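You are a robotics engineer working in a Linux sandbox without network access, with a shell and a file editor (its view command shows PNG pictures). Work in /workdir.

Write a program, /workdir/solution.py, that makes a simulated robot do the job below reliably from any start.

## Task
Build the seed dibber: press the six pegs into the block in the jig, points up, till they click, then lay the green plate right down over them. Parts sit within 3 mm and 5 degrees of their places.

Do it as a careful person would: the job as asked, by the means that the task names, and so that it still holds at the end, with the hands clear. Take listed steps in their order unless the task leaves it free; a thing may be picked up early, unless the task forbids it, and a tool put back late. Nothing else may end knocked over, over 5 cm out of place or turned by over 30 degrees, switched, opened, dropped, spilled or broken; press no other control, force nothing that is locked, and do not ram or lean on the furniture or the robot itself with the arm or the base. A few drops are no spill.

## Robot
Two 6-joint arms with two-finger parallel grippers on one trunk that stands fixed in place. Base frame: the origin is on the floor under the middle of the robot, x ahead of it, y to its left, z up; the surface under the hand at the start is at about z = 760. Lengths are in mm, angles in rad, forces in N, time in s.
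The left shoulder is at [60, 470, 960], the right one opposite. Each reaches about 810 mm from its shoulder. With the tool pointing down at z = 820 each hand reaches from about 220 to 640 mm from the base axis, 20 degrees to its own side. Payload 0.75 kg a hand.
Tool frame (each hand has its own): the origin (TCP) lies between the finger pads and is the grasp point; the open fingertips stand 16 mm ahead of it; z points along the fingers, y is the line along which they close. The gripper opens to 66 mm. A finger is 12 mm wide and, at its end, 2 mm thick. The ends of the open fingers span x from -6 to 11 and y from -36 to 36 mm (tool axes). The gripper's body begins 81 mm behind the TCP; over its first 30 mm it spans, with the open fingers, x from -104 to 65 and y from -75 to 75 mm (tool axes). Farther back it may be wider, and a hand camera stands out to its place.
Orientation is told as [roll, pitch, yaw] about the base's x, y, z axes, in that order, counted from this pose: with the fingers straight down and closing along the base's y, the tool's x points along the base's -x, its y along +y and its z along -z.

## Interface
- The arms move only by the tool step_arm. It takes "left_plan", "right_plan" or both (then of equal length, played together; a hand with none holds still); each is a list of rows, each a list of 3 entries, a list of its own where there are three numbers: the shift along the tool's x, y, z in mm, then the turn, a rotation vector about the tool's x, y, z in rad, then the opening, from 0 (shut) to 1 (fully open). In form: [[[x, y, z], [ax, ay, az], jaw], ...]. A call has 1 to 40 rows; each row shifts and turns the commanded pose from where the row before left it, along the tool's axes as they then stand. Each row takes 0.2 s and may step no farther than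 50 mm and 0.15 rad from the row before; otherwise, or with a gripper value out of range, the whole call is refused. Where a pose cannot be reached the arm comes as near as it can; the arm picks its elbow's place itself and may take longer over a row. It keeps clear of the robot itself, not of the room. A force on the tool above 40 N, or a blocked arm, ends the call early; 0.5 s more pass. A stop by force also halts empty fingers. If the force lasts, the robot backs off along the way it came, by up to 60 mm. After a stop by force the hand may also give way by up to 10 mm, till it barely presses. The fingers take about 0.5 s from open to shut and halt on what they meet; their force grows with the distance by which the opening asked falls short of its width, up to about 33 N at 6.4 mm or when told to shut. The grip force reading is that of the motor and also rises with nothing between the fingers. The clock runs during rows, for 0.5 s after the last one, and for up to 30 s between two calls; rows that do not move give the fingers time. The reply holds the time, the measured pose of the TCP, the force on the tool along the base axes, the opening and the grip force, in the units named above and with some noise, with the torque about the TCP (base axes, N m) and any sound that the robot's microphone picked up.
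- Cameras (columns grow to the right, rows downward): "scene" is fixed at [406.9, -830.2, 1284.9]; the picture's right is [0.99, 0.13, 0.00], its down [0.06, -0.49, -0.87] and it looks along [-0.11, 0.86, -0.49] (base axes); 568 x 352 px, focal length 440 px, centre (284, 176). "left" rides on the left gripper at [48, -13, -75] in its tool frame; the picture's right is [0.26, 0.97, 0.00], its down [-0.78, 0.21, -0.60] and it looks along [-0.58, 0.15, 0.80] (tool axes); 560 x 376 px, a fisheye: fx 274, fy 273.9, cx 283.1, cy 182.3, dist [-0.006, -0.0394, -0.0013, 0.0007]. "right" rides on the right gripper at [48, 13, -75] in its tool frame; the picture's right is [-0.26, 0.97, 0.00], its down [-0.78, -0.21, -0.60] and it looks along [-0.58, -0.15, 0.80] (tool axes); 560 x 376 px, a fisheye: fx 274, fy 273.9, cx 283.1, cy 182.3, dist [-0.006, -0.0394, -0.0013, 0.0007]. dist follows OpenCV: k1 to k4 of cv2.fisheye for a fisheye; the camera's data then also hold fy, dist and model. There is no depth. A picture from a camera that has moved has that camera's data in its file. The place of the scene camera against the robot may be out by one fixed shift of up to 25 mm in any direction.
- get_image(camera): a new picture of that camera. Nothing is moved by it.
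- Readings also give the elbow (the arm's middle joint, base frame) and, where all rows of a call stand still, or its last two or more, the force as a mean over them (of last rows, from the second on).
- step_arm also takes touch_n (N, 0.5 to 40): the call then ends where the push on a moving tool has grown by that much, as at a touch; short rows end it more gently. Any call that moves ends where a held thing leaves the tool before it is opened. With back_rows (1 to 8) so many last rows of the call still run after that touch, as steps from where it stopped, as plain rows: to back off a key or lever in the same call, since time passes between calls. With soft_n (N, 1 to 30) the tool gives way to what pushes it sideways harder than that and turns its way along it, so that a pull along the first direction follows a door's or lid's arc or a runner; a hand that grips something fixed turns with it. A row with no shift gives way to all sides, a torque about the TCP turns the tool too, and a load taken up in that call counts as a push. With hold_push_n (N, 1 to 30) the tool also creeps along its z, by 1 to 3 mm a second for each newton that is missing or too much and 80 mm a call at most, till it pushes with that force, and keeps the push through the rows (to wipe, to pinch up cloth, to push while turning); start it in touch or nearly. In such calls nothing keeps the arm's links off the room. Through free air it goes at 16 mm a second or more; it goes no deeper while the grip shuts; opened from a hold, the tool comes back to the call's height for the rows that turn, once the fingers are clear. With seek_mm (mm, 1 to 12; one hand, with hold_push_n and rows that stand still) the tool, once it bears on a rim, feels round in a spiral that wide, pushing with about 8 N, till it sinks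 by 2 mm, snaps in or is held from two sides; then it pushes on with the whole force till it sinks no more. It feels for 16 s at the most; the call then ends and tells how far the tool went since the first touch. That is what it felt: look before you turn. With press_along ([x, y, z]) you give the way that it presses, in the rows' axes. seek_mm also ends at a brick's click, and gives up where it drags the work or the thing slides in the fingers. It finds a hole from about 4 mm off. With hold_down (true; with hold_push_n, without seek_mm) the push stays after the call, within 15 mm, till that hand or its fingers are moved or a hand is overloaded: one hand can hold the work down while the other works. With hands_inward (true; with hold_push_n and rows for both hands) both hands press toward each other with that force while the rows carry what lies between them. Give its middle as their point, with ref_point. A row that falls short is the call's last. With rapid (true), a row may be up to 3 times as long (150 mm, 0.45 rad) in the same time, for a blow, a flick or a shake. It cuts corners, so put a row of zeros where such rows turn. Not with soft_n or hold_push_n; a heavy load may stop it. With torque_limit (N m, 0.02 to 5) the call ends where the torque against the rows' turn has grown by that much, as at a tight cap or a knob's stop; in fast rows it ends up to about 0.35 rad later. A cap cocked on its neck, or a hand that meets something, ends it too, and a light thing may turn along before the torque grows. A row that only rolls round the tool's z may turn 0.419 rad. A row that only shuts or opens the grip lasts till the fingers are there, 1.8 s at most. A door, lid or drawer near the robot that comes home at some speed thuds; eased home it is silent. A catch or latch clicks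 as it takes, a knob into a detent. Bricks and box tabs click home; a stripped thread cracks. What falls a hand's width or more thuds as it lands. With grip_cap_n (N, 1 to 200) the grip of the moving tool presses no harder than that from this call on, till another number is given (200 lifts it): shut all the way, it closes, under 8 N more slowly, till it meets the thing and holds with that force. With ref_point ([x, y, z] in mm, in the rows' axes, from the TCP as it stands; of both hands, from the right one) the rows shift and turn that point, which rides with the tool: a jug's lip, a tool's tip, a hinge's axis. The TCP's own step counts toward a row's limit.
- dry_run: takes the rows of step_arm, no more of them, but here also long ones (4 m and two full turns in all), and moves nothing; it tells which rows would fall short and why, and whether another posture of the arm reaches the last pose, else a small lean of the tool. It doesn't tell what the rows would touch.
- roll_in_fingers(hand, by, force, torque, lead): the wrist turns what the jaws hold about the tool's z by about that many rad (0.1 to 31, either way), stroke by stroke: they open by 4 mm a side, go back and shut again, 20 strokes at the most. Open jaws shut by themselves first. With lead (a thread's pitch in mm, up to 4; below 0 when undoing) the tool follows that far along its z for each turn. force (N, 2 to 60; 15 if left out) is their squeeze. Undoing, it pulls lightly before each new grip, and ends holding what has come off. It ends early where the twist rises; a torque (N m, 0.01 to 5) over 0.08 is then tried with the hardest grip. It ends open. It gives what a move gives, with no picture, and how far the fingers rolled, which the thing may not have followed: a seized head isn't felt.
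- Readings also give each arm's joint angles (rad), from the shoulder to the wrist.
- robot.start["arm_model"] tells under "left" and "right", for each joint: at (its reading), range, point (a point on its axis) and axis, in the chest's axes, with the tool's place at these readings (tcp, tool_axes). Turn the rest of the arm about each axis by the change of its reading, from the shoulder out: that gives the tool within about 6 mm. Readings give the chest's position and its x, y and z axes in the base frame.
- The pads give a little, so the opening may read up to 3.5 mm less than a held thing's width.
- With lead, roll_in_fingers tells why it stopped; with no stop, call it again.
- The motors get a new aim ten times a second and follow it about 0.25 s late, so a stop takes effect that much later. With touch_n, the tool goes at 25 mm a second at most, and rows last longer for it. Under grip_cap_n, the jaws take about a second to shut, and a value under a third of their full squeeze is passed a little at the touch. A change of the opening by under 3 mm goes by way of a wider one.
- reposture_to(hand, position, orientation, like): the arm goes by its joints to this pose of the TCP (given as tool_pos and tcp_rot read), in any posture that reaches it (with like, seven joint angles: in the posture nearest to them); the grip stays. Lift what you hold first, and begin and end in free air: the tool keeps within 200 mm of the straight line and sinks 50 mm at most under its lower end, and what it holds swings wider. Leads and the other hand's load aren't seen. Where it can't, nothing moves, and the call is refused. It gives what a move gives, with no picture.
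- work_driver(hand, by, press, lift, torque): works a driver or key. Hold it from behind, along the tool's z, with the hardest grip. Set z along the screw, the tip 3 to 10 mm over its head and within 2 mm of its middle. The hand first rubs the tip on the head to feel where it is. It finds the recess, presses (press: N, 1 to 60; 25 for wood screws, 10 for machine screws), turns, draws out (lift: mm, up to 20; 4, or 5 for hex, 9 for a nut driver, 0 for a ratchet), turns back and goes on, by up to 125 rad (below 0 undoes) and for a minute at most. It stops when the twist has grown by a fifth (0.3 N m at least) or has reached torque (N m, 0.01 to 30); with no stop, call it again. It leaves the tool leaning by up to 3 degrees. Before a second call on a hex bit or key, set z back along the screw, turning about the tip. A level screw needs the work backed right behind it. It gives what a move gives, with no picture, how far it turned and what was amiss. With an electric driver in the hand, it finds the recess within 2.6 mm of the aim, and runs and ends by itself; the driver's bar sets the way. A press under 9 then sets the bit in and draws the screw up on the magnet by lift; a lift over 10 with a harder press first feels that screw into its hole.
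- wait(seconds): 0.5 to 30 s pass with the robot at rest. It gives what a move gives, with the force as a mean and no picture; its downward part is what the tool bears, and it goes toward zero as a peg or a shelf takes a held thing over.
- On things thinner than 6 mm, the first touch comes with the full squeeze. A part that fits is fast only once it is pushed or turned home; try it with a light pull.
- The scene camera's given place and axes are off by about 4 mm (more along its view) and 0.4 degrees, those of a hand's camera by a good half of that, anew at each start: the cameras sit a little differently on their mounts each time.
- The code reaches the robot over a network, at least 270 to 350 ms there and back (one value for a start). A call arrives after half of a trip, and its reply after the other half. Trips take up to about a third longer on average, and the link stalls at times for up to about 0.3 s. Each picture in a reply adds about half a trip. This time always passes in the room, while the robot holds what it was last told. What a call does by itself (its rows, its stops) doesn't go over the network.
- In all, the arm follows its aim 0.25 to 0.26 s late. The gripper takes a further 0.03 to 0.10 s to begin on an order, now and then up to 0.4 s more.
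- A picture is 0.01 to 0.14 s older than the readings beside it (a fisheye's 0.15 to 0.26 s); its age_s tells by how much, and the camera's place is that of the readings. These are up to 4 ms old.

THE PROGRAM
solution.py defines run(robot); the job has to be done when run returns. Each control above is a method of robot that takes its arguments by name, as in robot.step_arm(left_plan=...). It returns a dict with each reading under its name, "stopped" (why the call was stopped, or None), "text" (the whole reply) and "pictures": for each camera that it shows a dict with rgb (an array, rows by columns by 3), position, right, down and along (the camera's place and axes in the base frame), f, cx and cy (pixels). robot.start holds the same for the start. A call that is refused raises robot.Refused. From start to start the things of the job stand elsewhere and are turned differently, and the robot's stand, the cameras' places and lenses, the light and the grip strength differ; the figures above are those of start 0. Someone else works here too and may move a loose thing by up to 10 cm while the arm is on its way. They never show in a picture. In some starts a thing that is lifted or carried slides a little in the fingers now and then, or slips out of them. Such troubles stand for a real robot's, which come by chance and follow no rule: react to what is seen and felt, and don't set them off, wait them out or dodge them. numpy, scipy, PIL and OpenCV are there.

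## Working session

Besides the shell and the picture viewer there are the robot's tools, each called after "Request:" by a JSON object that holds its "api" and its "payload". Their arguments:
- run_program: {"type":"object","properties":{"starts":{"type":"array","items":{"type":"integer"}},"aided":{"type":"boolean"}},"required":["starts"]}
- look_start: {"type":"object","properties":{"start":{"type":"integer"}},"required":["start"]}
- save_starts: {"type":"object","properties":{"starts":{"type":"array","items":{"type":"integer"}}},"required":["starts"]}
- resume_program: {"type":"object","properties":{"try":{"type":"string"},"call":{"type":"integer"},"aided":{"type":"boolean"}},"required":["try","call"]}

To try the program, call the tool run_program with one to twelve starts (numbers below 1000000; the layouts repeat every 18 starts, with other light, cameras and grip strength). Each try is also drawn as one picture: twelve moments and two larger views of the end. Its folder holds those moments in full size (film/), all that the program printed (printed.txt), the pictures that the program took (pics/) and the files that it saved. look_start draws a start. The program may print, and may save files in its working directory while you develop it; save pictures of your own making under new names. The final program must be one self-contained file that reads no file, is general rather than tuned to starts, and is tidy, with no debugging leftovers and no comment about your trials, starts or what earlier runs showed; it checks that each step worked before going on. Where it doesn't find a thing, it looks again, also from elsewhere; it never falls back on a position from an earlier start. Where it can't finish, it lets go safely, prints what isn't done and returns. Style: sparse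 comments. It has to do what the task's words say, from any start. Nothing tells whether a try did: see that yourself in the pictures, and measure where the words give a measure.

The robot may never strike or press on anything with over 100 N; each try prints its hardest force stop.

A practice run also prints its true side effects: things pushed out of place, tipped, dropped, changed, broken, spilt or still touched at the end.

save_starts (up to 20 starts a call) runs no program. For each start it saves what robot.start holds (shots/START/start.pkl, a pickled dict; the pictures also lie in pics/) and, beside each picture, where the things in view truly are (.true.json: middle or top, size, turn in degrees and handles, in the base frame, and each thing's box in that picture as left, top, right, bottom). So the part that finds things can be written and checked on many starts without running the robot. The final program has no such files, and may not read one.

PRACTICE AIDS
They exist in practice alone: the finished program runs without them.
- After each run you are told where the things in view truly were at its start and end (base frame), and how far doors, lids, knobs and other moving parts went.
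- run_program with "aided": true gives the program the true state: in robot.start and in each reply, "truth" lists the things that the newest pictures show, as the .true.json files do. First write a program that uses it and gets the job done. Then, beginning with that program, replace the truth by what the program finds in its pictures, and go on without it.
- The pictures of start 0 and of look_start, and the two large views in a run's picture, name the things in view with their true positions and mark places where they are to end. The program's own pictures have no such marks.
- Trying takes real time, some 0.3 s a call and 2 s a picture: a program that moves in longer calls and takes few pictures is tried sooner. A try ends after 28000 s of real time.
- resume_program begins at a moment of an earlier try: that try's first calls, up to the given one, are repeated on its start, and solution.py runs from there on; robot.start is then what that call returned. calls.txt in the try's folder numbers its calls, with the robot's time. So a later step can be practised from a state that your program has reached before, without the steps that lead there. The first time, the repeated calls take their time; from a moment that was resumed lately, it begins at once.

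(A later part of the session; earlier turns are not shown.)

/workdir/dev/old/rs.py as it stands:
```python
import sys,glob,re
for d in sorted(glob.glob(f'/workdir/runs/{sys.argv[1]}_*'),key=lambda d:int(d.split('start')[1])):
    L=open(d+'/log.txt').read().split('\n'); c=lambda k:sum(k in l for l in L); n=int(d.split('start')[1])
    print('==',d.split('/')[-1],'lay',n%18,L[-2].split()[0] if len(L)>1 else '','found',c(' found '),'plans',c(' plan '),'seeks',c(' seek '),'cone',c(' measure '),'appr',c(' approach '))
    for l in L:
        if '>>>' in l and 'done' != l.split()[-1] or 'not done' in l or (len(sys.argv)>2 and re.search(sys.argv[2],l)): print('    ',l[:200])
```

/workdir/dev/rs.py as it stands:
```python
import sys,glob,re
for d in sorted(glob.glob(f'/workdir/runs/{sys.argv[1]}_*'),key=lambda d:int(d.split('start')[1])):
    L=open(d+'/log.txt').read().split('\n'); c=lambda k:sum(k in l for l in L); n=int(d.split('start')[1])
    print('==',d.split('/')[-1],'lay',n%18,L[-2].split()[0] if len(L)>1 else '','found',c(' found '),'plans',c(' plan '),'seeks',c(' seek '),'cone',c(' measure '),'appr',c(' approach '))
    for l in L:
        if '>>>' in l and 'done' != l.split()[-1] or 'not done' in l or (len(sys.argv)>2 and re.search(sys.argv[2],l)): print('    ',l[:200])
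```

Request:
{"api": "run_program", "payload": {"starts": [7,8,12,13,15,16,17,19]}}

```text
start 7: the program ran to its end; ended at 345 s after 160 calls; force stops 0; side effects: none; picture: runs/018_start7/film.png
truly, at the start (base frame, mm): depth plate middle [403.0, -350.0, 783.0], turned -89.0 degrees; dibber peg middle [331.0, 146.0, 786.0], turned 93.0 degrees; dibber peg middle [380.0, 111.0, 800.0], turned -90.0 degrees; dibber peg middle [422.0, 111.0, 800.0], turned -90.0 degrees; dibber peg middle [278.0, 34.0, 786.0], turned 8.0 degrees; dibber peg middle [402.0, 25.0, 786.0], turned -62.0 degrees; dibber peg middle [474.0, 49.0, 786.0], turned 80.0 degrees; peg rack middle [380.0, 90.0, 773.0], turned -90.0 degrees; dibber block middle [415.0, -100.0, 778.0], turned -90.0 degrees; ink pad lid middle [555.0, 17.0, 762.0], turned to 180.0 degrees (shut 0.0, open 180.0); mount board card middle [565.0, 140.0, 761.0], turned -87.0 degrees; ink pad middle [555.0, -57.0, 766.0], turned 0.0 degrees; plate rest middle [403.0, -350.0, 769.0], turned -89.0 degrees; rubber stamp middle [550.0, -150.0, 799.0], turned -90.0 degrees; blunt pencil middle [580.0, -278.0, 763.0], turned -86.0 degrees; blunt pencil middle [610.0, -278.0, 763.0], turned -93.0 degrees
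truly, at the end (base frame, mm): depth plate middle [416.0, -100.0, 795.0], turned -90.0 degrees; dibber peg middle [398.0, -59.0, 805.0], turned 127.0 degrees; dibber peg middle [434.0, -100.0, 804.0], turned -74.0 degrees; dibber peg middle [434.0, -59.0, 805.0], turned -92.0 degrees; dibber peg middle [434.0, -140.0, 804.0], turned -7.0 degrees; dibber peg middle [398.0, -140.0, 805.0], turned -78.0 degrees; dibber peg middle [397.0, -99.0, 804.0], turned 82.0 degrees; dibber block middle [416.0, -100.0, 778.0], turned -90.0 degrees; peg rack middle [380.0, 91.0, 773.0], turned -90.0 degrees; rubber stamp middle [550.0, -150.0, 799.0], turned -90.0 degrees; ink pad middle [555.0, -57.0, 766.0], turned 0.0 degrees; ink pad lid middle [555.0, 17.0, 762.0], turned to 180.0 degrees (shut 0.0, open 180.0); plate rest middle [403.0, -350.0, 769.0], turned -89.0 degrees; blunt pencil middle [580.0, -278.0, 763.0], turned -86.0 degrees; front bottom slat middle [680.0, -60.0, 813.0], turned -90.0 degrees; mount board card middle [565.0, 140.0, 761.0], turned -87.0 degrees
truly, parts that move: ink pad lid turns from 0 (shut) to 180 (open) degrees: 180 at the start, 180 to 180 on the way, 180 at the end; front left nail slides from 0 (shut) to 20 (open) mm: 0 at the start, 0 to 0 on the way, 0 at the end; front right nail slides from 0 (shut) to 20 (open) mm: 0 at the start, 0 to 0 on the way, 0 at the end; sharpener crank turns from 0 (shut) to 360 (open) degrees: 0 at the start, 0 to 0 on the way, 0 at the end; kitchen scale tare button slides from 0 (shut) to 2 (open) mm: -0 at the start, -0 to -0 on the way, -0 at the end
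done

start 8: the program ran to its end; ended at 347 s after 164 calls; force stops 0; side effects: none; picture: runs/018_start8/film.png
truly, at the start (base frame, mm): depth plate middle [381.0, -350.0, 783.0], turned -80.0 degrees; dibber peg middle [291.0, 100.0, 786.0], turned -164.0 degrees; dibber peg middle [413.0, 151.0, 800.0], turned -105.0 degrees; dibber peg middle [453.0, 140.0, 800.0], turned -105.0 degrees; dibber peg middle [259.0, 19.0, 786.0], turned 176.0 degrees; dibber peg middle [405.0, 79.0, 786.0], turned -169.0 degrees; dibber peg middle [441.0, -1.0, 786.0], turned 97.0 degrees; peg rack middle [407.0, 131.0, 773.0], turned -105.0 degrees; dibber block middle [415.0, -100.0, 778.0], turned -90.0 degrees; plate rest middle [381.0, -350.0, 769.0], turned -80.0 degrees; rubber stamp middle [550.0, -150.0, 799.0], turned -90.0 degrees; ink pad lid middle [555.0, 17.0, 762.0], turned to 180.0 degrees (shut 0.0, open 180.0); ink pad middle [555.0, -57.0, 766.0], turned 0.0 degrees; mount board card middle [565.0, 140.0, 761.0], turned -87.0 degrees; blunt pencil middle [580.0, -278.0, 763.0], turned -86.0 degrees; blunt pencil middle [610.0, -278.0, 763.0], turned -93.0 degrees
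truly, at the end (base frame, mm): depth plate middle [415.0, -101.0, 795.0], turned -90.0 degrees; dibber peg middle [396.0, -101.0, 804.0], turned -176.0 degrees; dibber peg middle [396.0, -61.0, 805.0], turned -152.0 degrees; dibber peg middle [432.0, -60.0, 805.0], turned -151.0 degrees; dibber peg middle [433.0, -101.0, 804.0], turned 165.0 degrees; dibber peg middle [396.0, -141.0, 804.0], turned 119.0 degrees; dibber peg middle [433.0, -141.0, 805.0], turned 100.0 degrees; dibber block middle [415.0, -101.0, 778.0], turned -90.0 degrees; rubber stamp middle [550.0, -150.0, 799.0], turned -90.0 degrees; ink pad middle [555.0, -57.0, 766.0], turned 0.0 degrees; ink pad lid middle [555.0, 17.0, 762.0], turned to 180.0 degrees (shut 0.0, open 180.0); peg rack middle [407.0, 131.0, 773.0], turned -105.0 degrees; plate rest middle [381.0, -350.0, 769.0], turned -80.0 degrees; blunt pencil middle [580.0, -278.0, 763.0], turned -86.0 degrees; front bottom slat middle [680.0, -60.0, 813.0], turned -90.0 degrees; mount board card middle [565.0, 140.0, 761.0], turned -87.0 degrees
truly, parts that move: ink pad lid turns from 0 (shut) to 180 (open) degrees: 180 at the start, 180 to 180 on the way, 180 at the end; front left nail slides from 0 (shut) to 20 (open) mm: 0 at the start, 0 to 0 on the way, 0 at the end; front right nail slides from 0 (shut) to 20 (open) mm: 0 at the start, 0 to 0 on the way, 0 at the end; sharpener crank turns from 0 (shut) to 360 (open) degrees: 0 at the start, 0 to 0 on the way, 0 at the end
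done

start 12: the program ran to its end; ended at 340 s after 155 calls; force stops 0; side effects: none; picture: runs/018_start12/film.png
truly, at the start (base frame, mm): depth plate middle [480.0, -272.0, 783.0], turned -101.0 degrees; dibber peg middle [306.0, 145.0, 786.0], turned -16.0 degrees; dibber peg middle [397.0, 135.0, 800.0], turned -92.0 degrees; dibber peg middle [439.0, 133.0, 800.0], turned -92.0 degrees; dibber peg middle [279.0, 83.0, 786.0], turned 134.0 degrees; dibber peg middle [360.0, -3.0, 786.0], turned 21.0 degrees; dibber peg middle [446.0, 25.0, 786.0], turned 159.0 degrees; peg rack middle [396.0, 114.0, 773.0], turned -92.0 degrees; dibber block middle [415.0, -100.0, 778.0], turned -90.0 degrees; plate rest middle [480.0, -272.0, 769.0], turned -101.0 degrees; rubber stamp middle [550.0, -150.0, 799.0], turned -90.0 degrees; blunt pencil middle [580.0, -278.0, 763.0], turned -86.0 degrees; mount board card middle [565.0, 140.0, 761.0], turned -87.0 degrees; ink pad middle [555.0, -57.0, 766.0], turned 0.0 degrees; blunt pencil middle [610.0, -278.0, 763.0], turned -93.0 degrees; ink pad lid middle [555.0, 17.0, 762.0], turned to 180.0 degrees (shut 0.0, open 180.0)
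truly, at the end (base frame, mm): depth plate middle [415.0, -99.0, 795.0], turned -90.0 degrees; dibber peg middle [397.0, -100.0, 805.0], turned -91.0 degrees; dibber peg middle [433.0, -60.0, 804.0], turned -160.0 degrees; dibber peg middle [396.0, -59.0, 804.0], turned -107.0 degrees; dibber peg middle [397.0, -140.0, 804.0], turned 101.0 degrees; dibber peg middle [433.0, -100.0, 804.0], turned 11.0 degrees; dibber peg middle [433.0, -140.0, 804.0], turned 146.0 degrees; dibber block middle [415.0, -100.0, 778.0], turned -90.0 degrees; rubber stamp middle [550.0, -150.0, 799.0], turned -90.0 degrees; ink pad middle [555.0, -57.0, 766.0], turned 0.0 degrees; peg rack middle [396.0, 114.0, 773.0], turned -92.0 degrees; ink pad lid middle [555.0, 17.0, 762.0], turned to 180.0 degrees (shut 0.0, open 180.0); plate rest middle [480.0, -272.0, 769.0], turned -101.0 degrees; blunt pencil middle [580.0, -278.0, 763.0], turned -86.0 degrees; front bottom slat middle [680.0, -60.0, 813.0], turned -90.0 degrees; mount board card middle [565.0, 140.0, 761.0], turned -87.0 degrees
truly, parts that move: ink pad lid turns from 0 (shut) to 180 (open) degrees: 180 at the start, 180 to 180 on the way, 180 at the end; sharpener crank turns from 0 (shut) to 360 (open) degrees: 0 at the start, 0 to 0 on the way, 0 at the end; front left nail slides from 0 (shut) to 20 (open) mm: 0 at the start, 0 to 0 on the way, 0 at the end; front right nail slides from 0 (shut) to 20 (open) mm: 0 at the start, 0 to 0 on the way, 0 at the end
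done

start 13: the program ran to its end; ended at 370 s after 178 calls; force stops 0; side effects: none; picture: runs/018_start13/film.png
truly, at the start (base frame, mm): depth plate middle [351.0, -366.0, 783.0], turned -110.0 degrees; dibber peg middle [355.0, 59.0, 786.0], turned 45.0 degrees; dibber peg middle [430.0, 11.0, 800.0], turned -90.0 degrees; dibber peg middle [460.0, 56.0, 786.0], turned 138.0 degrees; dibber peg middle [304.0, -38.0, 786.0], turned 52.0 degrees; dibber peg middle [405.0, -91.0, 786.0], turned 172.0 degrees; dibber peg middle [506.0, -12.0, 786.0], turned 41.0 degrees; plate rest middle [351.0, -366.0, 769.0], turned -110.0 degrees; peg rack middle [430.0, -10.0, 773.0], turned -90.0 degrees; dibber block middle [465.0, -200.0, 778.0], turned -90.0 degrees; rubber stamp middle [600.0, -250.0, 799.0], turned -90.0 degrees; blunt pencil middle [630.0, -378.0, 763.0], turned -86.0 degrees; ink pad middle [605.0, -157.0, 766.0], turned 0.0 degrees; blunt pencil middle [660.0, -378.0, 763.0], turned -93.0 degrees; mount board card middle [615.0, 40.0, 761.0], turned -87.0 degrees; ink pad lid middle [605.0, -83.0, 762.0], turned to 180.0 degrees (shut 0.0, open 180.0)
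truly, at the end (base frame, mm): depth plate middle [464.0, -200.0, 795.0], turned -90.0 degrees; dibber peg middle [446.0, -240.0, 804.0], turned 17.0 degrees; dibber peg middle [483.0, -200.0, 804.0], turned -135.0 degrees; dibber peg middle [447.0, -160.0, 804.0], turned 78.0 degrees; dibber peg middle [482.0, -240.0, 804.0], turned 21.0 degrees; dibber peg middle [482.0, -160.0, 805.0], turned 154.0 degrees; dibber peg middle [446.0, -200.0, 804.0], turned -89.0 degrees; dibber block middle [465.0, -200.0, 778.0], turned -90.0 degrees; peg rack middle [430.0, -10.0, 773.0], turned -90.0 degrees; rubber stamp middle [600.0, -250.0, 799.0], turned -90.0 degrees; ink pad middle [605.0, -157.0, 766.0], turned 0.0 degrees; ink pad lid middle [605.0, -83.0, 762.0], turned to 180.0 degrees (shut 0.0, open 180.0); plate rest middle [351.0, -366.0, 769.0], turned -110.0 degrees; blunt pencil middle [630.0, -378.0, 763.0], turned -86.0 degrees; front bottom slat middle [730.0, -160.0, 813.0], turned -90.0 degrees; mount board card middle [615.0, 40.0, 761.0], turned -87.0 degrees
truly, parts that move: ink pad lid turns from 0 (shut) to 180 (open) degrees: 180 at the start, 180 to 180 on the way, 180 at the end; front left nail slides from 0 (shut) to 20 (open) mm: 0 at the start, 0 to 0 on the way, 0 at the end; front right nail slides from 0 (shut) to 20 (open) mm: 0 at the start, 0 to 0 on the way, 0 at the end; paper drawer slides from 0 (shut) to 330 (open) mm: 0 at the start, 0 to 0 on the way, 0 at the end; sharpener crank turns from 0 (shut) to 360 (open) degrees: 0 at the start, 0 to 0 on the way, 0 at the end
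done

start 15: the program ran to its end; ended at 398 s after 186 calls; force stops 0; side effects: none; picture: runs/018_start15/film.png
truly, at the start (base frame, mm): depth plate middle [459.0, -306.0, 783.0], turned -78.0 degrees; dibber peg middle [305.0, 142.0, 786.0], turned 157.0 degrees; dibber peg middle [425.0, 163.0, 786.0], turned -35.0 degrees; dibber peg middle [461.0, 199.0, 786.0], turned -61.0 degrees; dibber peg middle [296.0, 90.0, 786.0], turned 180.0 degrees; dibber peg middle [348.0, 124.0, 786.0], turned 167.0 degrees; dibber peg middle [507.0, 30.0, 800.0], turned -95.0 degrees; plate rest middle [459.0, -306.0, 769.0], turned -78.0 degrees; dibber block middle [465.0, -100.0, 778.0], turned -90.0 degrees; peg rack middle [467.0, 54.0, 773.0], turned -95.0 degrees; rubber stamp middle [600.0, -150.0, 799.0], turned -90.0 degrees; blunt pencil middle [630.0, -278.0, 763.0], turned -86.0 degrees; ink pad middle [605.0, -57.0, 766.0], turned 0.0 degrees; ink pad lid middle [605.0, 17.0, 762.0], turned to 180.0 degrees (shut 0.0, open 180.0); blunt pencil middle [660.0, -278.0, 763.0], turned -93.0 degrees; mount board card middle [615.0, 140.0, 761.0], turned -87.0 degrees
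truly, at the end (base frame, mm): depth plate middle [465.0, -100.0, 795.0], turned -90.0 degrees; dibber peg middle [483.0, -140.0, 804.0], turned 99.0 degrees; dibber peg middle [483.0, -60.0, 804.0], turned -151.0 degrees; dibber peg middle [447.0, -59.0, 804.0], turned -137.0 degrees; dibber peg middle [447.0, -140.0, 805.0], turned 153.0 degrees; dibber peg middle [483.0, -100.0, 805.0], turned 120.0 degrees; dibber peg middle [447.0, -100.0, 804.0], turned -142.0 degrees; dibber block middle [465.0, -100.0, 778.0], turned -90.0 degrees; peg rack middle [467.0, 54.0, 773.0], turned -95.0 degrees; rubber stamp middle [600.0, -150.0, 799.0], turned -90.0 degrees; ink pad middle [605.0, -57.0, 766.0], turned 0.0 degrees; ink pad lid middle [605.0, 17.0, 762.0], turned to 180.0 degrees (shut 0.0, open 180.0); plate rest middle [459.0, -306.0, 769.0], turned -78.0 degrees; blunt pencil middle [630.0, -278.0, 763.0], turned -86.0 degrees; front bottom slat middle [730.0, -60.0, 813.0], turned -90.0 degrees; mount board card middle [615.0, 140.0, 761.0], turned -87.0 degrees
truly, parts that move: ink pad lid turns from 0 (shut) to 180 (open) degrees: 180 at the start, 180 to 180 on the way, 180 at the end; front left nail slides from 0 (shut) to 20 (open) mm: 0 at the start, 0 to 0 on the way, 0 at the end; front right nail slides from 0 (shut) to 20 (open) mm: 0 at the start, 0 to 0 on the way, 0 at the end; paper drawer slides from 0 (shut) to 330 (open) mm: 0 at the start, 0 to 0 on the way, 0 at the end; back right nail slides from 0 (shut) to 20 (open) mm: 0 at the start, 0 to 0 on the way, 0 at the end; sharpener crank turns from 0 (shut) to 360 (open) degrees: 0 at the start, 0 to 0 on the way, 0 at the end
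done

start 16: the program ran to its end; ended at 351 s after 167 calls; force stops 0; side effects: none; picture: runs/018_start16/film.png
truly, at the start (base frame, mm): depth plate middle [377.0, -321.0, 783.0], turned -124.0 degrees; dibber peg middle [252.0, 142.0, 786.0], turned -169.0 degrees; dibber peg middle [393.0, 155.0, 786.0], turned -63.0 degrees; dibber peg middle [418.0, 208.0, 786.0], turned 146.0 degrees; dibber peg middle [286.0, 102.0, 786.0], turned 148.0 degrees; dibber peg middle [398.0, 45.0, 800.0], turned -94.0 degrees; dibber peg middle [440.0, 42.0, 800.0], turned -94.0 degrees; peg rack middle [399.0, 66.0, 773.0], turned -94.0 degrees; dibber block middle [415.0, -100.0, 778.0], turned -90.0 degrees; plate rest middle [377.0, -321.0, 769.0], turned -124.0 degrees; rubber stamp middle [550.0, -150.0, 799.0], turned -90.0 degrees; ink pad lid middle [555.0, 17.0, 762.0], turned to 180.0 degrees (shut 0.0, open 180.0); mount board card middle [565.0, 140.0, 761.0], turned -87.0 degrees; ink pad middle [555.0, -57.0, 766.0], turned 0.0 degrees; blunt pencil middle [580.0, -278.0, 763.0], turned -86.0 degrees; blunt pencil middle [610.0, -278.0, 763.0], turned -93.0 degrees
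truly, at the end (base frame, mm): depth plate middle [415.0, -101.0, 795.0], turned -90.0 degrees; dibber peg middle [434.0, -101.0, 804.0], turned 165.0 degrees; dibber peg middle [434.0, -60.0, 804.0], turned -30.0 degrees; dibber peg middle [397.0, -61.0, 804.0], turned 157.0 degrees; dibber peg middle [398.0, -141.0, 804.0], turned 121.0 degrees; dibber peg middle [398.0, -101.0, 804.0], turned -105.0 degrees; dibber peg middle [434.0, -141.0, 804.0], turned -134.0 degrees; dibber block middle [416.0, -101.0, 778.0], turned -90.0 degrees; peg rack middle [399.0, 66.0, 773.0], turned -94.0 degrees; rubber stamp middle [550.0, -150.0, 799.0], turned -90.0 degrees; ink pad middle [555.0, -57.0, 766.0], turned 0.0 degrees; ink pad lid middle [555.0, 17.0, 762.0], turned to 180.0 degrees (shut 0.0, open 180.0); plate rest middle [377.0, -321.0, 769.0], turned -125.0 degrees; blunt pencil middle [580.0, -278.0, 763.0], turned -86.0 degrees; front bottom slat middle [680.0, -60.0, 813.0], turned -90.0 degrees; mount board card middle [565.0, 140.0, 761.0], turned -87.0 degrees
truly, parts that move: ink pad lid turns from 0 (shut) to 180 (open) degrees: 180 at the start, 180 to 180 on the way, 180 at the end; front left nail slides from 0 (shut) to 20 (open) mm: 0 at the start, 0 to 0 on the way, 0 at the end; front right nail slides from 0 (shut) to 20 (open) mm: 0 at the start, 0 to 0 on the way, 0 at the end; sharpener crank turns from 0 (shut) to 360 (open) degrees: 0 at the start, 0 to 0 on the way, 0 at the end; back left nail slides from 0 (shut) to 20 (open) mm: 0 at the start, 0 to 0 on the way, 0 at the end; kitchen scale tare button slides from 0 (shut) to 2 (open) mm: -0 at the start, -0 to -0 on the way, -0 at the end
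done

start 17: the program ran to its end; ended at 431 s after 200 calls; force stops 0; side effects: none; picture: runs/018_start17/film.png
truly, at the start (base frame, mm): depth plate middle [296.0, -283.0, 783.0], turned -103.0 degrees; dibber peg middle [334.0, 204.0, 786.0], turned -174.0 degrees; dibber peg middle [395.0, 160.0, 786.0], turned -48.0 degrees; dibber peg middle [434.0, 196.0, 786.0], turned -145.0 degrees; dibber peg middle [278.0, 90.0, 786.0], turned 62.0 degrees; dibber peg middle [406.0, 42.0, 800.0], turned -82.0 degrees; dibber peg middle [448.0, 48.0, 800.0], turned -82.0 degrees; plate rest middle [296.0, -283.0, 769.0], turned -103.0 degrees; dibber block middle [415.0, -100.0, 778.0], turned -90.0 degrees; peg rack middle [403.0, 63.0, 773.0], turned -82.0 degrees; rubber stamp middle [550.0, -150.0, 799.0], turned -90.0 degrees; ink pad middle [555.0, -57.0, 766.0], turned 0.0 degrees; blunt pencil middle [580.0, -278.0, 763.0], turned -86.0 degrees; ink pad lid middle [555.0, 17.0, 762.0], turned to 180.0 degrees (shut 0.0, open 180.0); blunt pencil middle [610.0, -278.0, 763.0], turned -93.0 degrees; front right nail middle [680.0, -181.0, 829.0], slid to 0.0 (shut 0.0, open 20.0)
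truly, at the end (base frame, mm): depth plate middle [416.0, -101.0, 795.0], turned -90.0 degrees; dibber peg middle [398.0, -101.0, 805.0], turned 66.0 degrees; dibber peg middle [433.0, -61.0, 805.0], turned -115.0 degrees; dibber peg middle [398.0, -61.0, 804.0], turned 174.0 degrees; dibber peg middle [398.0, -141.0, 805.0], turned 34.0 degrees; dibber peg middle [433.0, -101.0, 804.0], turned -98.0 degrees; dibber peg middle [434.0, -141.0, 805.0], turned -70.0 degrees; dibber block middle [416.0, -101.0, 778.0], turned -90.0 degrees; peg rack middle [402.0, 61.0, 773.0], turned -82.0 degrees; rubber stamp middle [550.0, -150.0, 799.0], turned -90.0 degrees; ink pad middle [555.0, -57.0, 766.0], turned 0.0 degrees; plate rest middle [296.0, -283.0, 769.0], turned -103.0 degrees; ink pad lid middle [555.0, 17.0, 762.0], turned to 180.0 degrees (shut 0.0, open 180.0); blunt pencil middle [580.0, -278.0, 763.0], turned -86.0 degrees; front bottom slat middle [680.0, -60.0, 813.0], turned -90.0 degrees; mount board card middle [565.0, 140.0, 761.0], turned -87.0 degrees
truly, parts that move: ink pad lid turns from 0 (shut) to 180 (open) degrees: 180 at the start, 180 to 180 on the way, 180 at the end; front right nail slides from 0 (shut) to 20 (open) mm: 0 at the start, 0 to 0 on the way, 0 at the end; front left nail slides from 0 (shut) to 20 (open) mm: 0 at the start, 0 to 0 on the way, 0 at the end; sharpener crank turns from 0 (shut) to 360 (open) degrees: 0 at the start, 0 to 0 on the way, 0 at the end; back left nail slides from 0 (shut) to 20 (open) mm: 0 at the start, 0 to 0 on the way, 0 at the end
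done

start 19: the program ran to its end; ended at 405 s after 184 calls; force stops 0; side effects: none; picture: runs/018_start19/film.png
truly, at the start (base frame, mm): depth plate middle [378.0, -259.0, 783.0], turned -75.0 degrees; dibber peg middle [269.0, 53.0, 786.0], turned -36.0 degrees; dibber peg middle [313.0, 126.0, 767.0], turned 37.0 degrees; dibber peg middle [388.0, 135.0, 786.0], turned 92.0 degrees; dibber peg middle [327.0, -24.0, 786.0], turned 86.0 degrees; dibber peg middle [365.0, 42.0, 800.0], turned -56.0 degrees; dibber peg middle [472.0, 50.0, 786.0], turned 152.0 degrees; peg rack middle [354.0, 60.0, 773.0], turned -56.0 degrees; plate rest middle [378.0, -259.0, 769.0], turned -75.0 degrees; dibber block middle [415.0, -100.0, 778.0], turned -90.0 degrees; ink pad lid middle [555.0, 17.0, 762.0], turned to 180.0 degrees (shut 0.0, open 180.0); mount board card middle [565.0, 140.0, 761.0], turned -87.0 degrees; ink pad middle [555.0, -57.0, 766.0], turned 0.0 degrees; rubber stamp middle [550.0, -150.0, 799.0], turned -90.0 degrees; blunt pencil middle [580.0, -278.0, 763.0], turned -86.0 degrees; front bottom slat middle [680.0, -60.0, 813.0], turned -90.0 degrees
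truly, at the end (base frame, mm): depth plate middle [415.0, -100.0, 795.0], turned -90.0 degrees; dibber peg middle [434.0, -140.0, 805.0], turned -8.0 degrees; dibber peg middle [398.0, -139.0, 804.0], turned -161.0 degrees; dibber peg middle [398.0, -59.0, 804.0], turned 124.0 degrees; dibber peg middle [434.0, -99.0, 804.0], turned 72.0 degrees; dibber peg middle [398.0, -99.0, 805.0], turned -77.0 degrees; dibber peg middle [434.0, -59.0, 804.0], turned 132.0 degrees; dibber block middle [416.0, -99.0, 778.0], turned -90.0 degrees; peg rack middle [354.0, 57.0, 773.0], turned -57.0 degrees; rubber stamp middle [550.0, -150.0, 799.0], turned -90.0 degrees; plate rest middle [378.0, -259.0, 769.0], turned -75.0 degrees; ink pad middle [555.0, -57.0, 766.0], turned 0.0 degrees; ink pad lid middle [555.0, 17.0, 762.0], turned to 180.0 degrees (shut 0.0, open 180.0); blunt pencil middle [580.0, -278.0, 763.0], turned -86.0 degrees; front bottom slat middle [680.0, -60.0, 813.0], turned -90.0 degrees; mount board card middle [565.0, 140.0, 761.0], turned -87.0 degrees
truly, parts that move: ink pad lid turns from 0 (shut) to 180 (open) degrees: 180 at the start, 180 to 180 on the way, 180 at the end; front left nail slides from 0 (shut) to 20 (open) mm: 0 at the start, 0 to 0 on the way, 0 at the end; front right nail slides from 0 (shut) to 20 (open) mm: 0 at the start, 0 to 0 on the way, 0 at the end; sharpener crank turns from 0 (shut) to 360 (open) degrees: 0 at the start, 0 to 0 on the way, 0 at the end
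Setback: the right arm was stopped: out of reach
done
```

```bash
cd /workdir/dev; python3 rs.py 018 'laid|held plate|weak|lowered'
```

```text
== 018_start7 lay 7 160/344 found 6 plans 6 seeks 0 cone 0 appr 20
     149/321 held plate [ 5.3  0.  -0. ] [ 5.2 -0.1  0.5] 58.0
     151/324 held plate [ 5.2 -0.1  0.5] [ 5.2 -0.1  0.3] 58.0
     153/331 lowered [0.3 0.7 6.6] 5.734625393671195
     160/344 laid [-0.3  0.1  0.6] [-0.3  0.7 -0.1] 0.58
== 018_start8 lay 8 164/346 found 6 plans 6 seeks 0 cone 0 appr 22
     152/322 held plate [ 4.7  0.  -1. ] [ 4.6 -0.3 -1.4] 58.1
     155/327 held plate [ 4.6 -0.3 -1.4] [ 4.6 -0.3 -1.4] 58.1
     157/334 lowered [-0.4  0.1  8.2] 7.997707640719227
     164/346 laid [-0.3  0.4  0. ] [-0.4 -0.3  0. ] 0.55
== 018_start12 lay 12 155/339 found 6 plans 6 seeks 2 cone 0 appr 17
     144/316 held plate [3.3 0.  1.5] [ 3.3 -0.1  7.4] 57.9
     146/320 held plate [ 3.3 -0.1  7.4] [ 3.4 -0.1  7.4] 57.9
     148/326 lowered [-0.2 -0.3  0.4] -1.279955258106952
     155/339 laid [-0.5  0.7  0.6] [-0.3  0.5  0.2] 0.56
== 018_start13 lay 13 178/370 found 6 plans 6 seeks 1 cone 1 appr 28
     166/345 held plate [ 4.1  0.  -0.3] [ 4.4 -0.2 -0.8] 58.0
     169/351 held plate [ 4.4 -0.2 -0.8] [ 4.3 -0.1 -0.6] 58.0
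     171/357 lowered [-0.3 -0.7  8.1] 6.947406394150562
     178/370 laid [-0.8 -0.5  0.2] [0.2 0.1 0.5] 0.55
== 018_start15 lay 15 186/398 found 6 plans 6 seeks 0 cone 2 appr 26
     175/375 held plate [4.5 0.  0.9] [ 3.4 -0.1  1.2] 57.9
     177/378 held plate [ 3.4 -0.1  1.2] [ 3.4 -0.1  1.2] 57.9
     179/385 lowered [-0.   1.6  4.8] 5.0533664104901845
     186/398 laid [-0.6  0.6  0.2] [-0.3  0.1  0.5] 0.59
== 018_start16 lay 16 167/350 found 6 plans 6 seeks 0 cone 0 appr 24
     155/326 held plate [3.9 0.  1.1] [ 3.3 -0.1  1.3] 57.8
     158/331 held plate [ 3.3 -0.1  1.3] [ 3.3 -0.1  1.3] 57.8
     160/338 lowered [0.8 0.1 6.8] 4.892201518442334
     167/350 laid [ 0.4 -0.2  0.1] [-0.1  0.2 -0.3] 0.49
== 018_start17 lay 17 200/430 found 6 plans 6 seeks 3 cone 2 appr 34
     185/400 held plate [4.5 0.  2.2] [ 4.4 -0.2  1.8] 58.2
     188/406 held plate [ 4.4 -0.2  1.8] [ 4.4 -0.2  1.8] 58.2
     191/411 held plate [ 4.4 -0.2  1.8] [ 4.4 -0.2  1.8] 58.2
     193/418 lowered [1.  0.4 6.9] 4.675098724588679
     200/430 laid [1.8 1.7 0.7] [ 0.3  0.1 -0.5] 0.56
== 018_start19 lay 1 184/404 found 6 plans 8 seeks 1 cone 0 appr 28
     142/314 >>> Setback: the right arm was stopped: out of reach
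     173/383 held plate [4.4 0.  1.1] [ 4.6 -0.1  1.3] 58.0
     175/386 held plate [ 4.6 -0.1  1.3] [ 4.7 -0.1  1.3] 58.0
     177/392 lowered [ 1.1 -0.2  6.2] 4.7761326025354265
     184/404 laid [ 0.7 -0.1  0.3] [-1.4 -0.1 -0.1] 0.55
```

```bash
cd /workdir/dev && ls && wc -l *.py && cat b.sh && cat job.py
```

```text
arm.py
b.sh
bench.py
calib.py
devtools.py
ed.py
exp7.py
geo.py
job.py
mc.sh
mont.py
off.py
old
pegs.py
pic.py
plan.py
plate.py
rs.py
t10.py
t11.py
t12.py
t13.py
t14.py
t15.py
t5.py
t6.py
t7.py
t8.py
t9.py
  175 arm.py
  154 bench.py
  329 calib.py
   37 devtools.py
    4 ed.py
   14 exp7.py
  149 geo.py
  278 job.py
   10 mont.py
   39 off.py
  217 pegs.py
    5 pic.py
  128 plan.py
   75 plate.py
    6 rs.py
   11 t10.py
   22 t11.py
   16 t12.py
   17 t13.py
    5 t14.py
   12 t15.py
    9 t5.py
    6 t6.py
   14 t7.py
   30 t8.py
    7 t9.py
 1769 total
#!/bin/bash
# usage: b.sh [run_dir call [extra.py]]
cd /workdir/dev; cat geo.py calib.py pegs.py plate.py arm.py bench.py plan.py job.py devtools.py $3 > ../solution.py
[ -n "$1" ] && echo "RESUME=('$1',$2)" >> ../solution.py
python3 -m py_compile ../solution.py; rm -rf ../__pycache__; date


class Job(Bench):
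    variety, laid = 0.0, False

    def pick(self, arm, peg, grip):
        self.travel(arm, peg.frame() @ grip, AJAR)
        view, seen = self.snap(arm), peg
        for gone in [p for p in self.pegs if absent(view, p, self.boxes)]:
            self.lose(gone)
            raise Setback("a peg is no longer where it was")
        for _ in range(4):
            seen = refit_peg(view, seen, self.boxes)
            if seen is None:
                self.lose(peg)
                raise Setback("the peg is not seen where it was")
            options = np.array([seen.frame() @ grip @ pose(X * d) for d in (0, -1, 1, -2, 2)])
            goal = options[np.minimum(self.clearance(options), 3.5).argmax() if peg.upright else 0]
            miss = arm.tool[:3, 3] - goal[:3, 3]
            LOG("pick", seen.foot - peg.foot, getattr(seen, "support", 0), round(getattr(seen, "share", 0), 2), miss)
            if norm(miss[:2]) < 2.5 and -3 < miss[2] < (3.5 if peg.upright else 1.5):
                break
            arm.approach(goal, 1.8, 2)
            view = arm.view()
        arm.grip(0)
        if not 11.5 < arm.opening < 16.5:
            self.lose(peg)
            raise Setback("the fingers did not close on the peg")
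        self.pegs.remove(peg)
        held = seen.moved(inv(arm.tool))
        arm.held = Peg(held.foot * [1, 0, 1], held.axis * [1, 0, 1])
        arm.load = arm.held.at(np.array([-5, PEG_LENGTH]))

    def gauge(self, arm, view):
        if arm.opening < 5:
            raise Setback("the peg has left the fingers")
        arm.held = held_peg(view, self.cal.mount(arm.side), arm.held)

    def aim(self, arm, place, grip, height=0.0):
        """The tool pose that has the held peg that high over the place."""
        R = (place.frame() @ grip)[:3, :3]
        R = rot(np.cross(R @ arm.held.axis, place.axis)) @ R
        return pose(place.foot + Z * height - R @ arm.held.foot, R)

    def let_go(self, arm, opening=AJAR):
        arm.relax()
        arm.grip(opening)

    def put(self, arm, place, hole, grip):
        self.travel(arm, self.aim(arm, place, grip))
        if hole is None:
            self.gauge(arm, self.snap(arm))
            arm.approach(self.aim(arm, place, grip, 4), 3)
            arm.move(self.aim(arm, place, grip, -2), 1.5)
        else:
            self.insert(arm, hole, grip)
        standing = arm.held.moved(arm.tool)
        self.let_go(arm)
        if hole is None or hole[0] is RACK:
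            self.pegs.append(self.at_rest(standing))

    def insert(self, arm, hole, grip):
        board, clicks = hole[0], arm.clicks

        def sunk(depth):
            return self.aim(arm, self.seat(*hole), grip, TENON - depth)

        def entered(depth):
            LOG("entered", apply(arm.tool, arm.held.foot) - self.seat(*hole).at(TENON), arm.reply[arm.side + "_contact_force"])
            return arm.clicks > clicks or apply(arm.tool, arm.held.foot)[2] < board.top - depth
        for attempt in range(3):
            arm.move(sunk(-32), 8)
            self.cal.loosen(board, 1.0)
            self.gauge(arm, self.snap(arm))
            arm.approach(sunk(-3), 1.1)
            arm.move(sunk(8), 1.6)
            if not entered(3.3):
                down = -arm.tool[2, :3]
                arm.play([], 5, hold_push_n=6, seek_mm=3 + attempt, press_along=down.tolist())
                LOG("seek", said(arm.reply))
            if entered(3.3) and board is BLOCK and arm.clicks == clicks:
                found = Peg(np.r_[apply(arm.tool, arm.held.foot)[:2], board.top - 8.5])
                arm.press(self.aim(arm, found, grip), (6, 12, 16, 17))
            arm.relax()
            if arm.clicks == clicks:
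                self.gauge(arm, arm.view())
            if entered(4):
                if board is BLOCK:
                    self.filled.add(hole[1])
                    if arm.clicks > clicks:
                        self.clicked.add(hole[1])
                return
        raise Setback("the peg did not go into its hole")

    def peg_in_block(self, i, views):
        seat = self.seat(BLOCK, i)
        peg = fit_peg(views, Peg(seat.at(2)), self.boxes, (1.5, 1.5, 3, 0.02, 0.02), (9, 5, 3))
        LOG("measure", i, peg.foot - seat.foot, peg.axis * 57.3, peg.support, peg.share)
        if peg.support < 12 or peg.share < 0.3:
            self.filled.remove(i)
            self.lost.append(seat.foot)
            raise Setback("the peg is not in its hole")
        return peg

    def press_home(self, i):
        """Takes the peg by its cone, where the fingers can't slide, and presses till it clicks."""
        arm, grip = Planner(self).grip_in_block(i)
        clicks = arm.clicks
        self.travel(arm, self.seat(BLOCK, i).frame() @ grip, AJAR)
        self.cal.loosen(BLOCK, 1.0)
        view = self.snap(arm)
        foot = view.on_plane(view.pixels(self.peg_in_block(i, [view]).at(TENON)), BLOCK.top + 3)
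        goal = raised(Peg(foot).frame() @ grip, 5)
        arm.approach(goal, 1.3)
        arm.grip(0)
        if arm.opening > 5:
            arm.press(goal, (8, 14, 18, 22, 26))
        self.let_go(arm)
        if arm.clicks == clicks and self.peg_in_block(i, self.block_views()).at(TENON)[2] > BLOCK.top + 1.5:
            raise Setback("the peg did not click")
        self.clicked.add(i)

    def block_views(self):
        return [self.look(self.right, self.plate_seat[:3, 3], turn, 0.25, 190) for turn in (1.0, -1.0)]

    @property
    def plate_seat(self):
        return raised(self.cal.place(BLOCK), PLATE.size[2])

    def laying(self, arm, grips):
        """For grips on the plate, the tool's poses that lay it either way round, and their costs."""
        tools = np.array([self.plate_seat @ pose(R=rot(Z * turn)) @ grips for turn in (0, math.pi)])
        return tools, arm.strain(tools) + arm.strain(raised(tools, 55))

    def plate_grip(self):
        shapes = np.array(list(itertools.product(range(-30, 31, 15), (15, 12, 10, 8, 6), (0, math.pi), LEANS[9:-9])))
        grips = np.array([pose([x, 0, 4.9 * abs(math.sin(lean)) - depth], attitude(spin, lean)) @ pose(-FINGERTIP)
                          for x, depth, spin, lean in shapes])
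        tools = self.plate @ grips
        base = abs(shapes[:, 0]) / 3 + 60 / shapes[:, 1] + 30 * shapes[:, 3] ** 2 + self.variety * np.random.random(len(grips))
        base += 8 * np.maximum(2 - self.clearance(tools, OPEN, self.boxes[:-1]), 0)
        costs = np.array([base + arm.strain(tools) + arm.strain(raised(tools, 65)) + self.laying(arm, grips)[1].min(0)
                          for arm in self.arms])
        if not np.isfinite(costs).any():
            raise Setback("the plate is out of reach")
        arm, grip = np.unravel_index(costs.argmin(), costs.shape)
        LOG("plate grip", SIDES[arm], shapes[grip], costs.min())
        return self.arms[arm], grips[grip]

    def take_plate(self):
        self.search_plate()
        arm, grip = self.plate_grip()
        self.travel(arm, self.plate @ grip, OPEN)
        for height in (22, 0):
            seen = refit_plate(arm.view(), self.plate)
            if seen is None:
                raise Setback("the plate is not seen where it was")
            LOG("plate", seen[:3, 3], np.degrees(rotvec(seen[:3, :3])))
            self.plate = seen
            arm.approach(raised(seen @ grip, height), 2.0, 2)
        arm.grip(0)
        if not -5 < arm.opening - PLATE.size[1] < 2:
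            raise Setback("the fingers did not close on the plate")
        arm.plate = inv(arm.tool) @ self.plate
        arm.plate[1, 3] = 0
        arm.load = apply(arm.plate, np.array(list(itertools.product((-0.5, 0.5), (-0.5, 0.5), [-1]))) * PLATE.size)

    def lay_plate(self, arm):
        way = self.laying(arm, inv(arm.plate))[1].argmin()

        def over(height):
            return raised(self.laying(arm, inv(arm.plate))[0][way], height)
        self.travel(arm, over(0))
        for look in range(4):
            seen = refit_plate(arm.view(), arm.tool @ arm.plate)
            LOG("held plate", arm.plate[:3, 3], None if seen is None else (inv(arm.tool) @ seen)[:3, 3], arm.opening)
            if arm.opening < PLATE.size[1] - 8:
                raise Setback("the plate has left the fingers")
            if seen is not None:
                arm.plate = inv(arm.tool) @ seen
            if look and norm(arm.tool[:3, 3] - over(45)[:3, 3]) < 3:
                break
            arm.approach(over(45), 1.5, 2)
        arm.move(over(20), 2.5)
        if arm.tool[2, 3] > over(28)[2, 3]:
            raise Setback("the plate rests on the points of the pegs")
        tips = apply(over(0), hand_points(PLATE.size[1]))[:, 2].min()
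        arm.move(over(max(BLOCK.top - tips, -2)), 2)
        LOG("lowered", arm.tool[:3, 3] - over(0)[:3, 3], BLOCK.top - tips)
        self.let_go(arm, OPEN)
        self.plate, self.laid = self.plate_seat, True

    def plate_gap(self):
        """How far the plate's highest corner stands above where it belongs."""
        seat = self.plate_seat
        views = self.block_views()
        T, share = fit_plate(views, seat, (2, 2, 10, 5, 5, 1), [self.seat(BLOCK, i) for i in range(6)])
        LOG("laid", T[:3, 3] - seat[:3, 3], np.degrees(rotvec(T[:3, :3] @ seat[:3, :3].T)), round(share, 2))
        if share < 0.25 or norm(T[:2, 3] - seat[:2, 3]) > 6:
            self.laid = False
            raise Setback("the plate is not over the pegs")
        return T[2, 3] - seat[2, 3] + abs(T[2, :2]) @ PLATE.size[:2] / 2

    def press_plate(self):
        """Presses on the plate with the shut fingers, between the pegs of each half."""
        for x in (-20, 20):
            tools = np.array([self.plate_seat @ pose(X * x, attitude(spin, 0)) @ pose(-FINGERTIP)
                              for spin in np.arange(4) * math.pi / 2])
            arm = min(self.arms, key=lambda a: a.strain(tools).min())
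            goal = tools[arm.strain(tools).argmin()]
            self.travel(arm, goal, 0)
            arm.approach(raised(goal, 36), 1.5)
            for height in (24, 12, 0):
                arm.move(raised(goal, height), 2.5)
                if arm.tool[2, 3] > goal[2, 3] + height + 8:
                    break
            else:
                arm.press(goal, [6])

    def step(self):
        """Does the next thing; True once all is done."""
        for arm in self.arms:
            if arm.held:
                return self.put(arm, *Planner(self).place_for_held(arm))
            if arm.plate is not None:
                return self.lay_plate(arm)
        if self.filled - self.clicked:
            self.press_home(min(self.filled - self.clicked))
        elif self.missing and (self.lost or not self.pegs):
            self.search_pegs(8 if self.pegs else None)
            if self.missing and not self.pegs:
                raise Setback("a peg was not found")
        elif self.pegs:
            arm, peg, grip, destination = Planner(self).next_move()
            self.pick(arm, peg, grip)
            self.put(arm, *destination)
        elif not self.laid:
            self.take_plate()
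        elif self.plate_gap() > 2.2:
            self.press_plate()
            raise Setback("the plate was not right down")
        else:
            return True

    def recover(self):
        """Finds out what the hands still hold."""
        for arm in self.arms:
            if not arm.jaw:
                arm.grip(0)
                if arm.held and arm.opening < 5:
                    self.lost.append(arm.tool[:3, 3])
                if arm.plate is not None and arm.opening < 5:
                    self.plate = arm.tool @ arm.plate
                if arm.opening < 5:
                    self.rise(arm)
                if arm.opening < 5 or not len(arm.load):
                    arm.grip(min(OPEN, max(AJAR, arm.opening + 12)))

    def build(self):
        for setbacks in range(12):
            self.variety = min(0.5 * setbacks, 3)
            try:
                self.recover()
                if not self.cal.settled:
                    self.survey()
                CHECKPOINT(self)
                while not self.step():
                    CHECKPOINT(self)
                    pass
                return True
            except Setback as setback:
                print("Setback:", setback)
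        return False


def run(robot):
    job = Job(robot)
    print("done" if job.build() else "not done")
```

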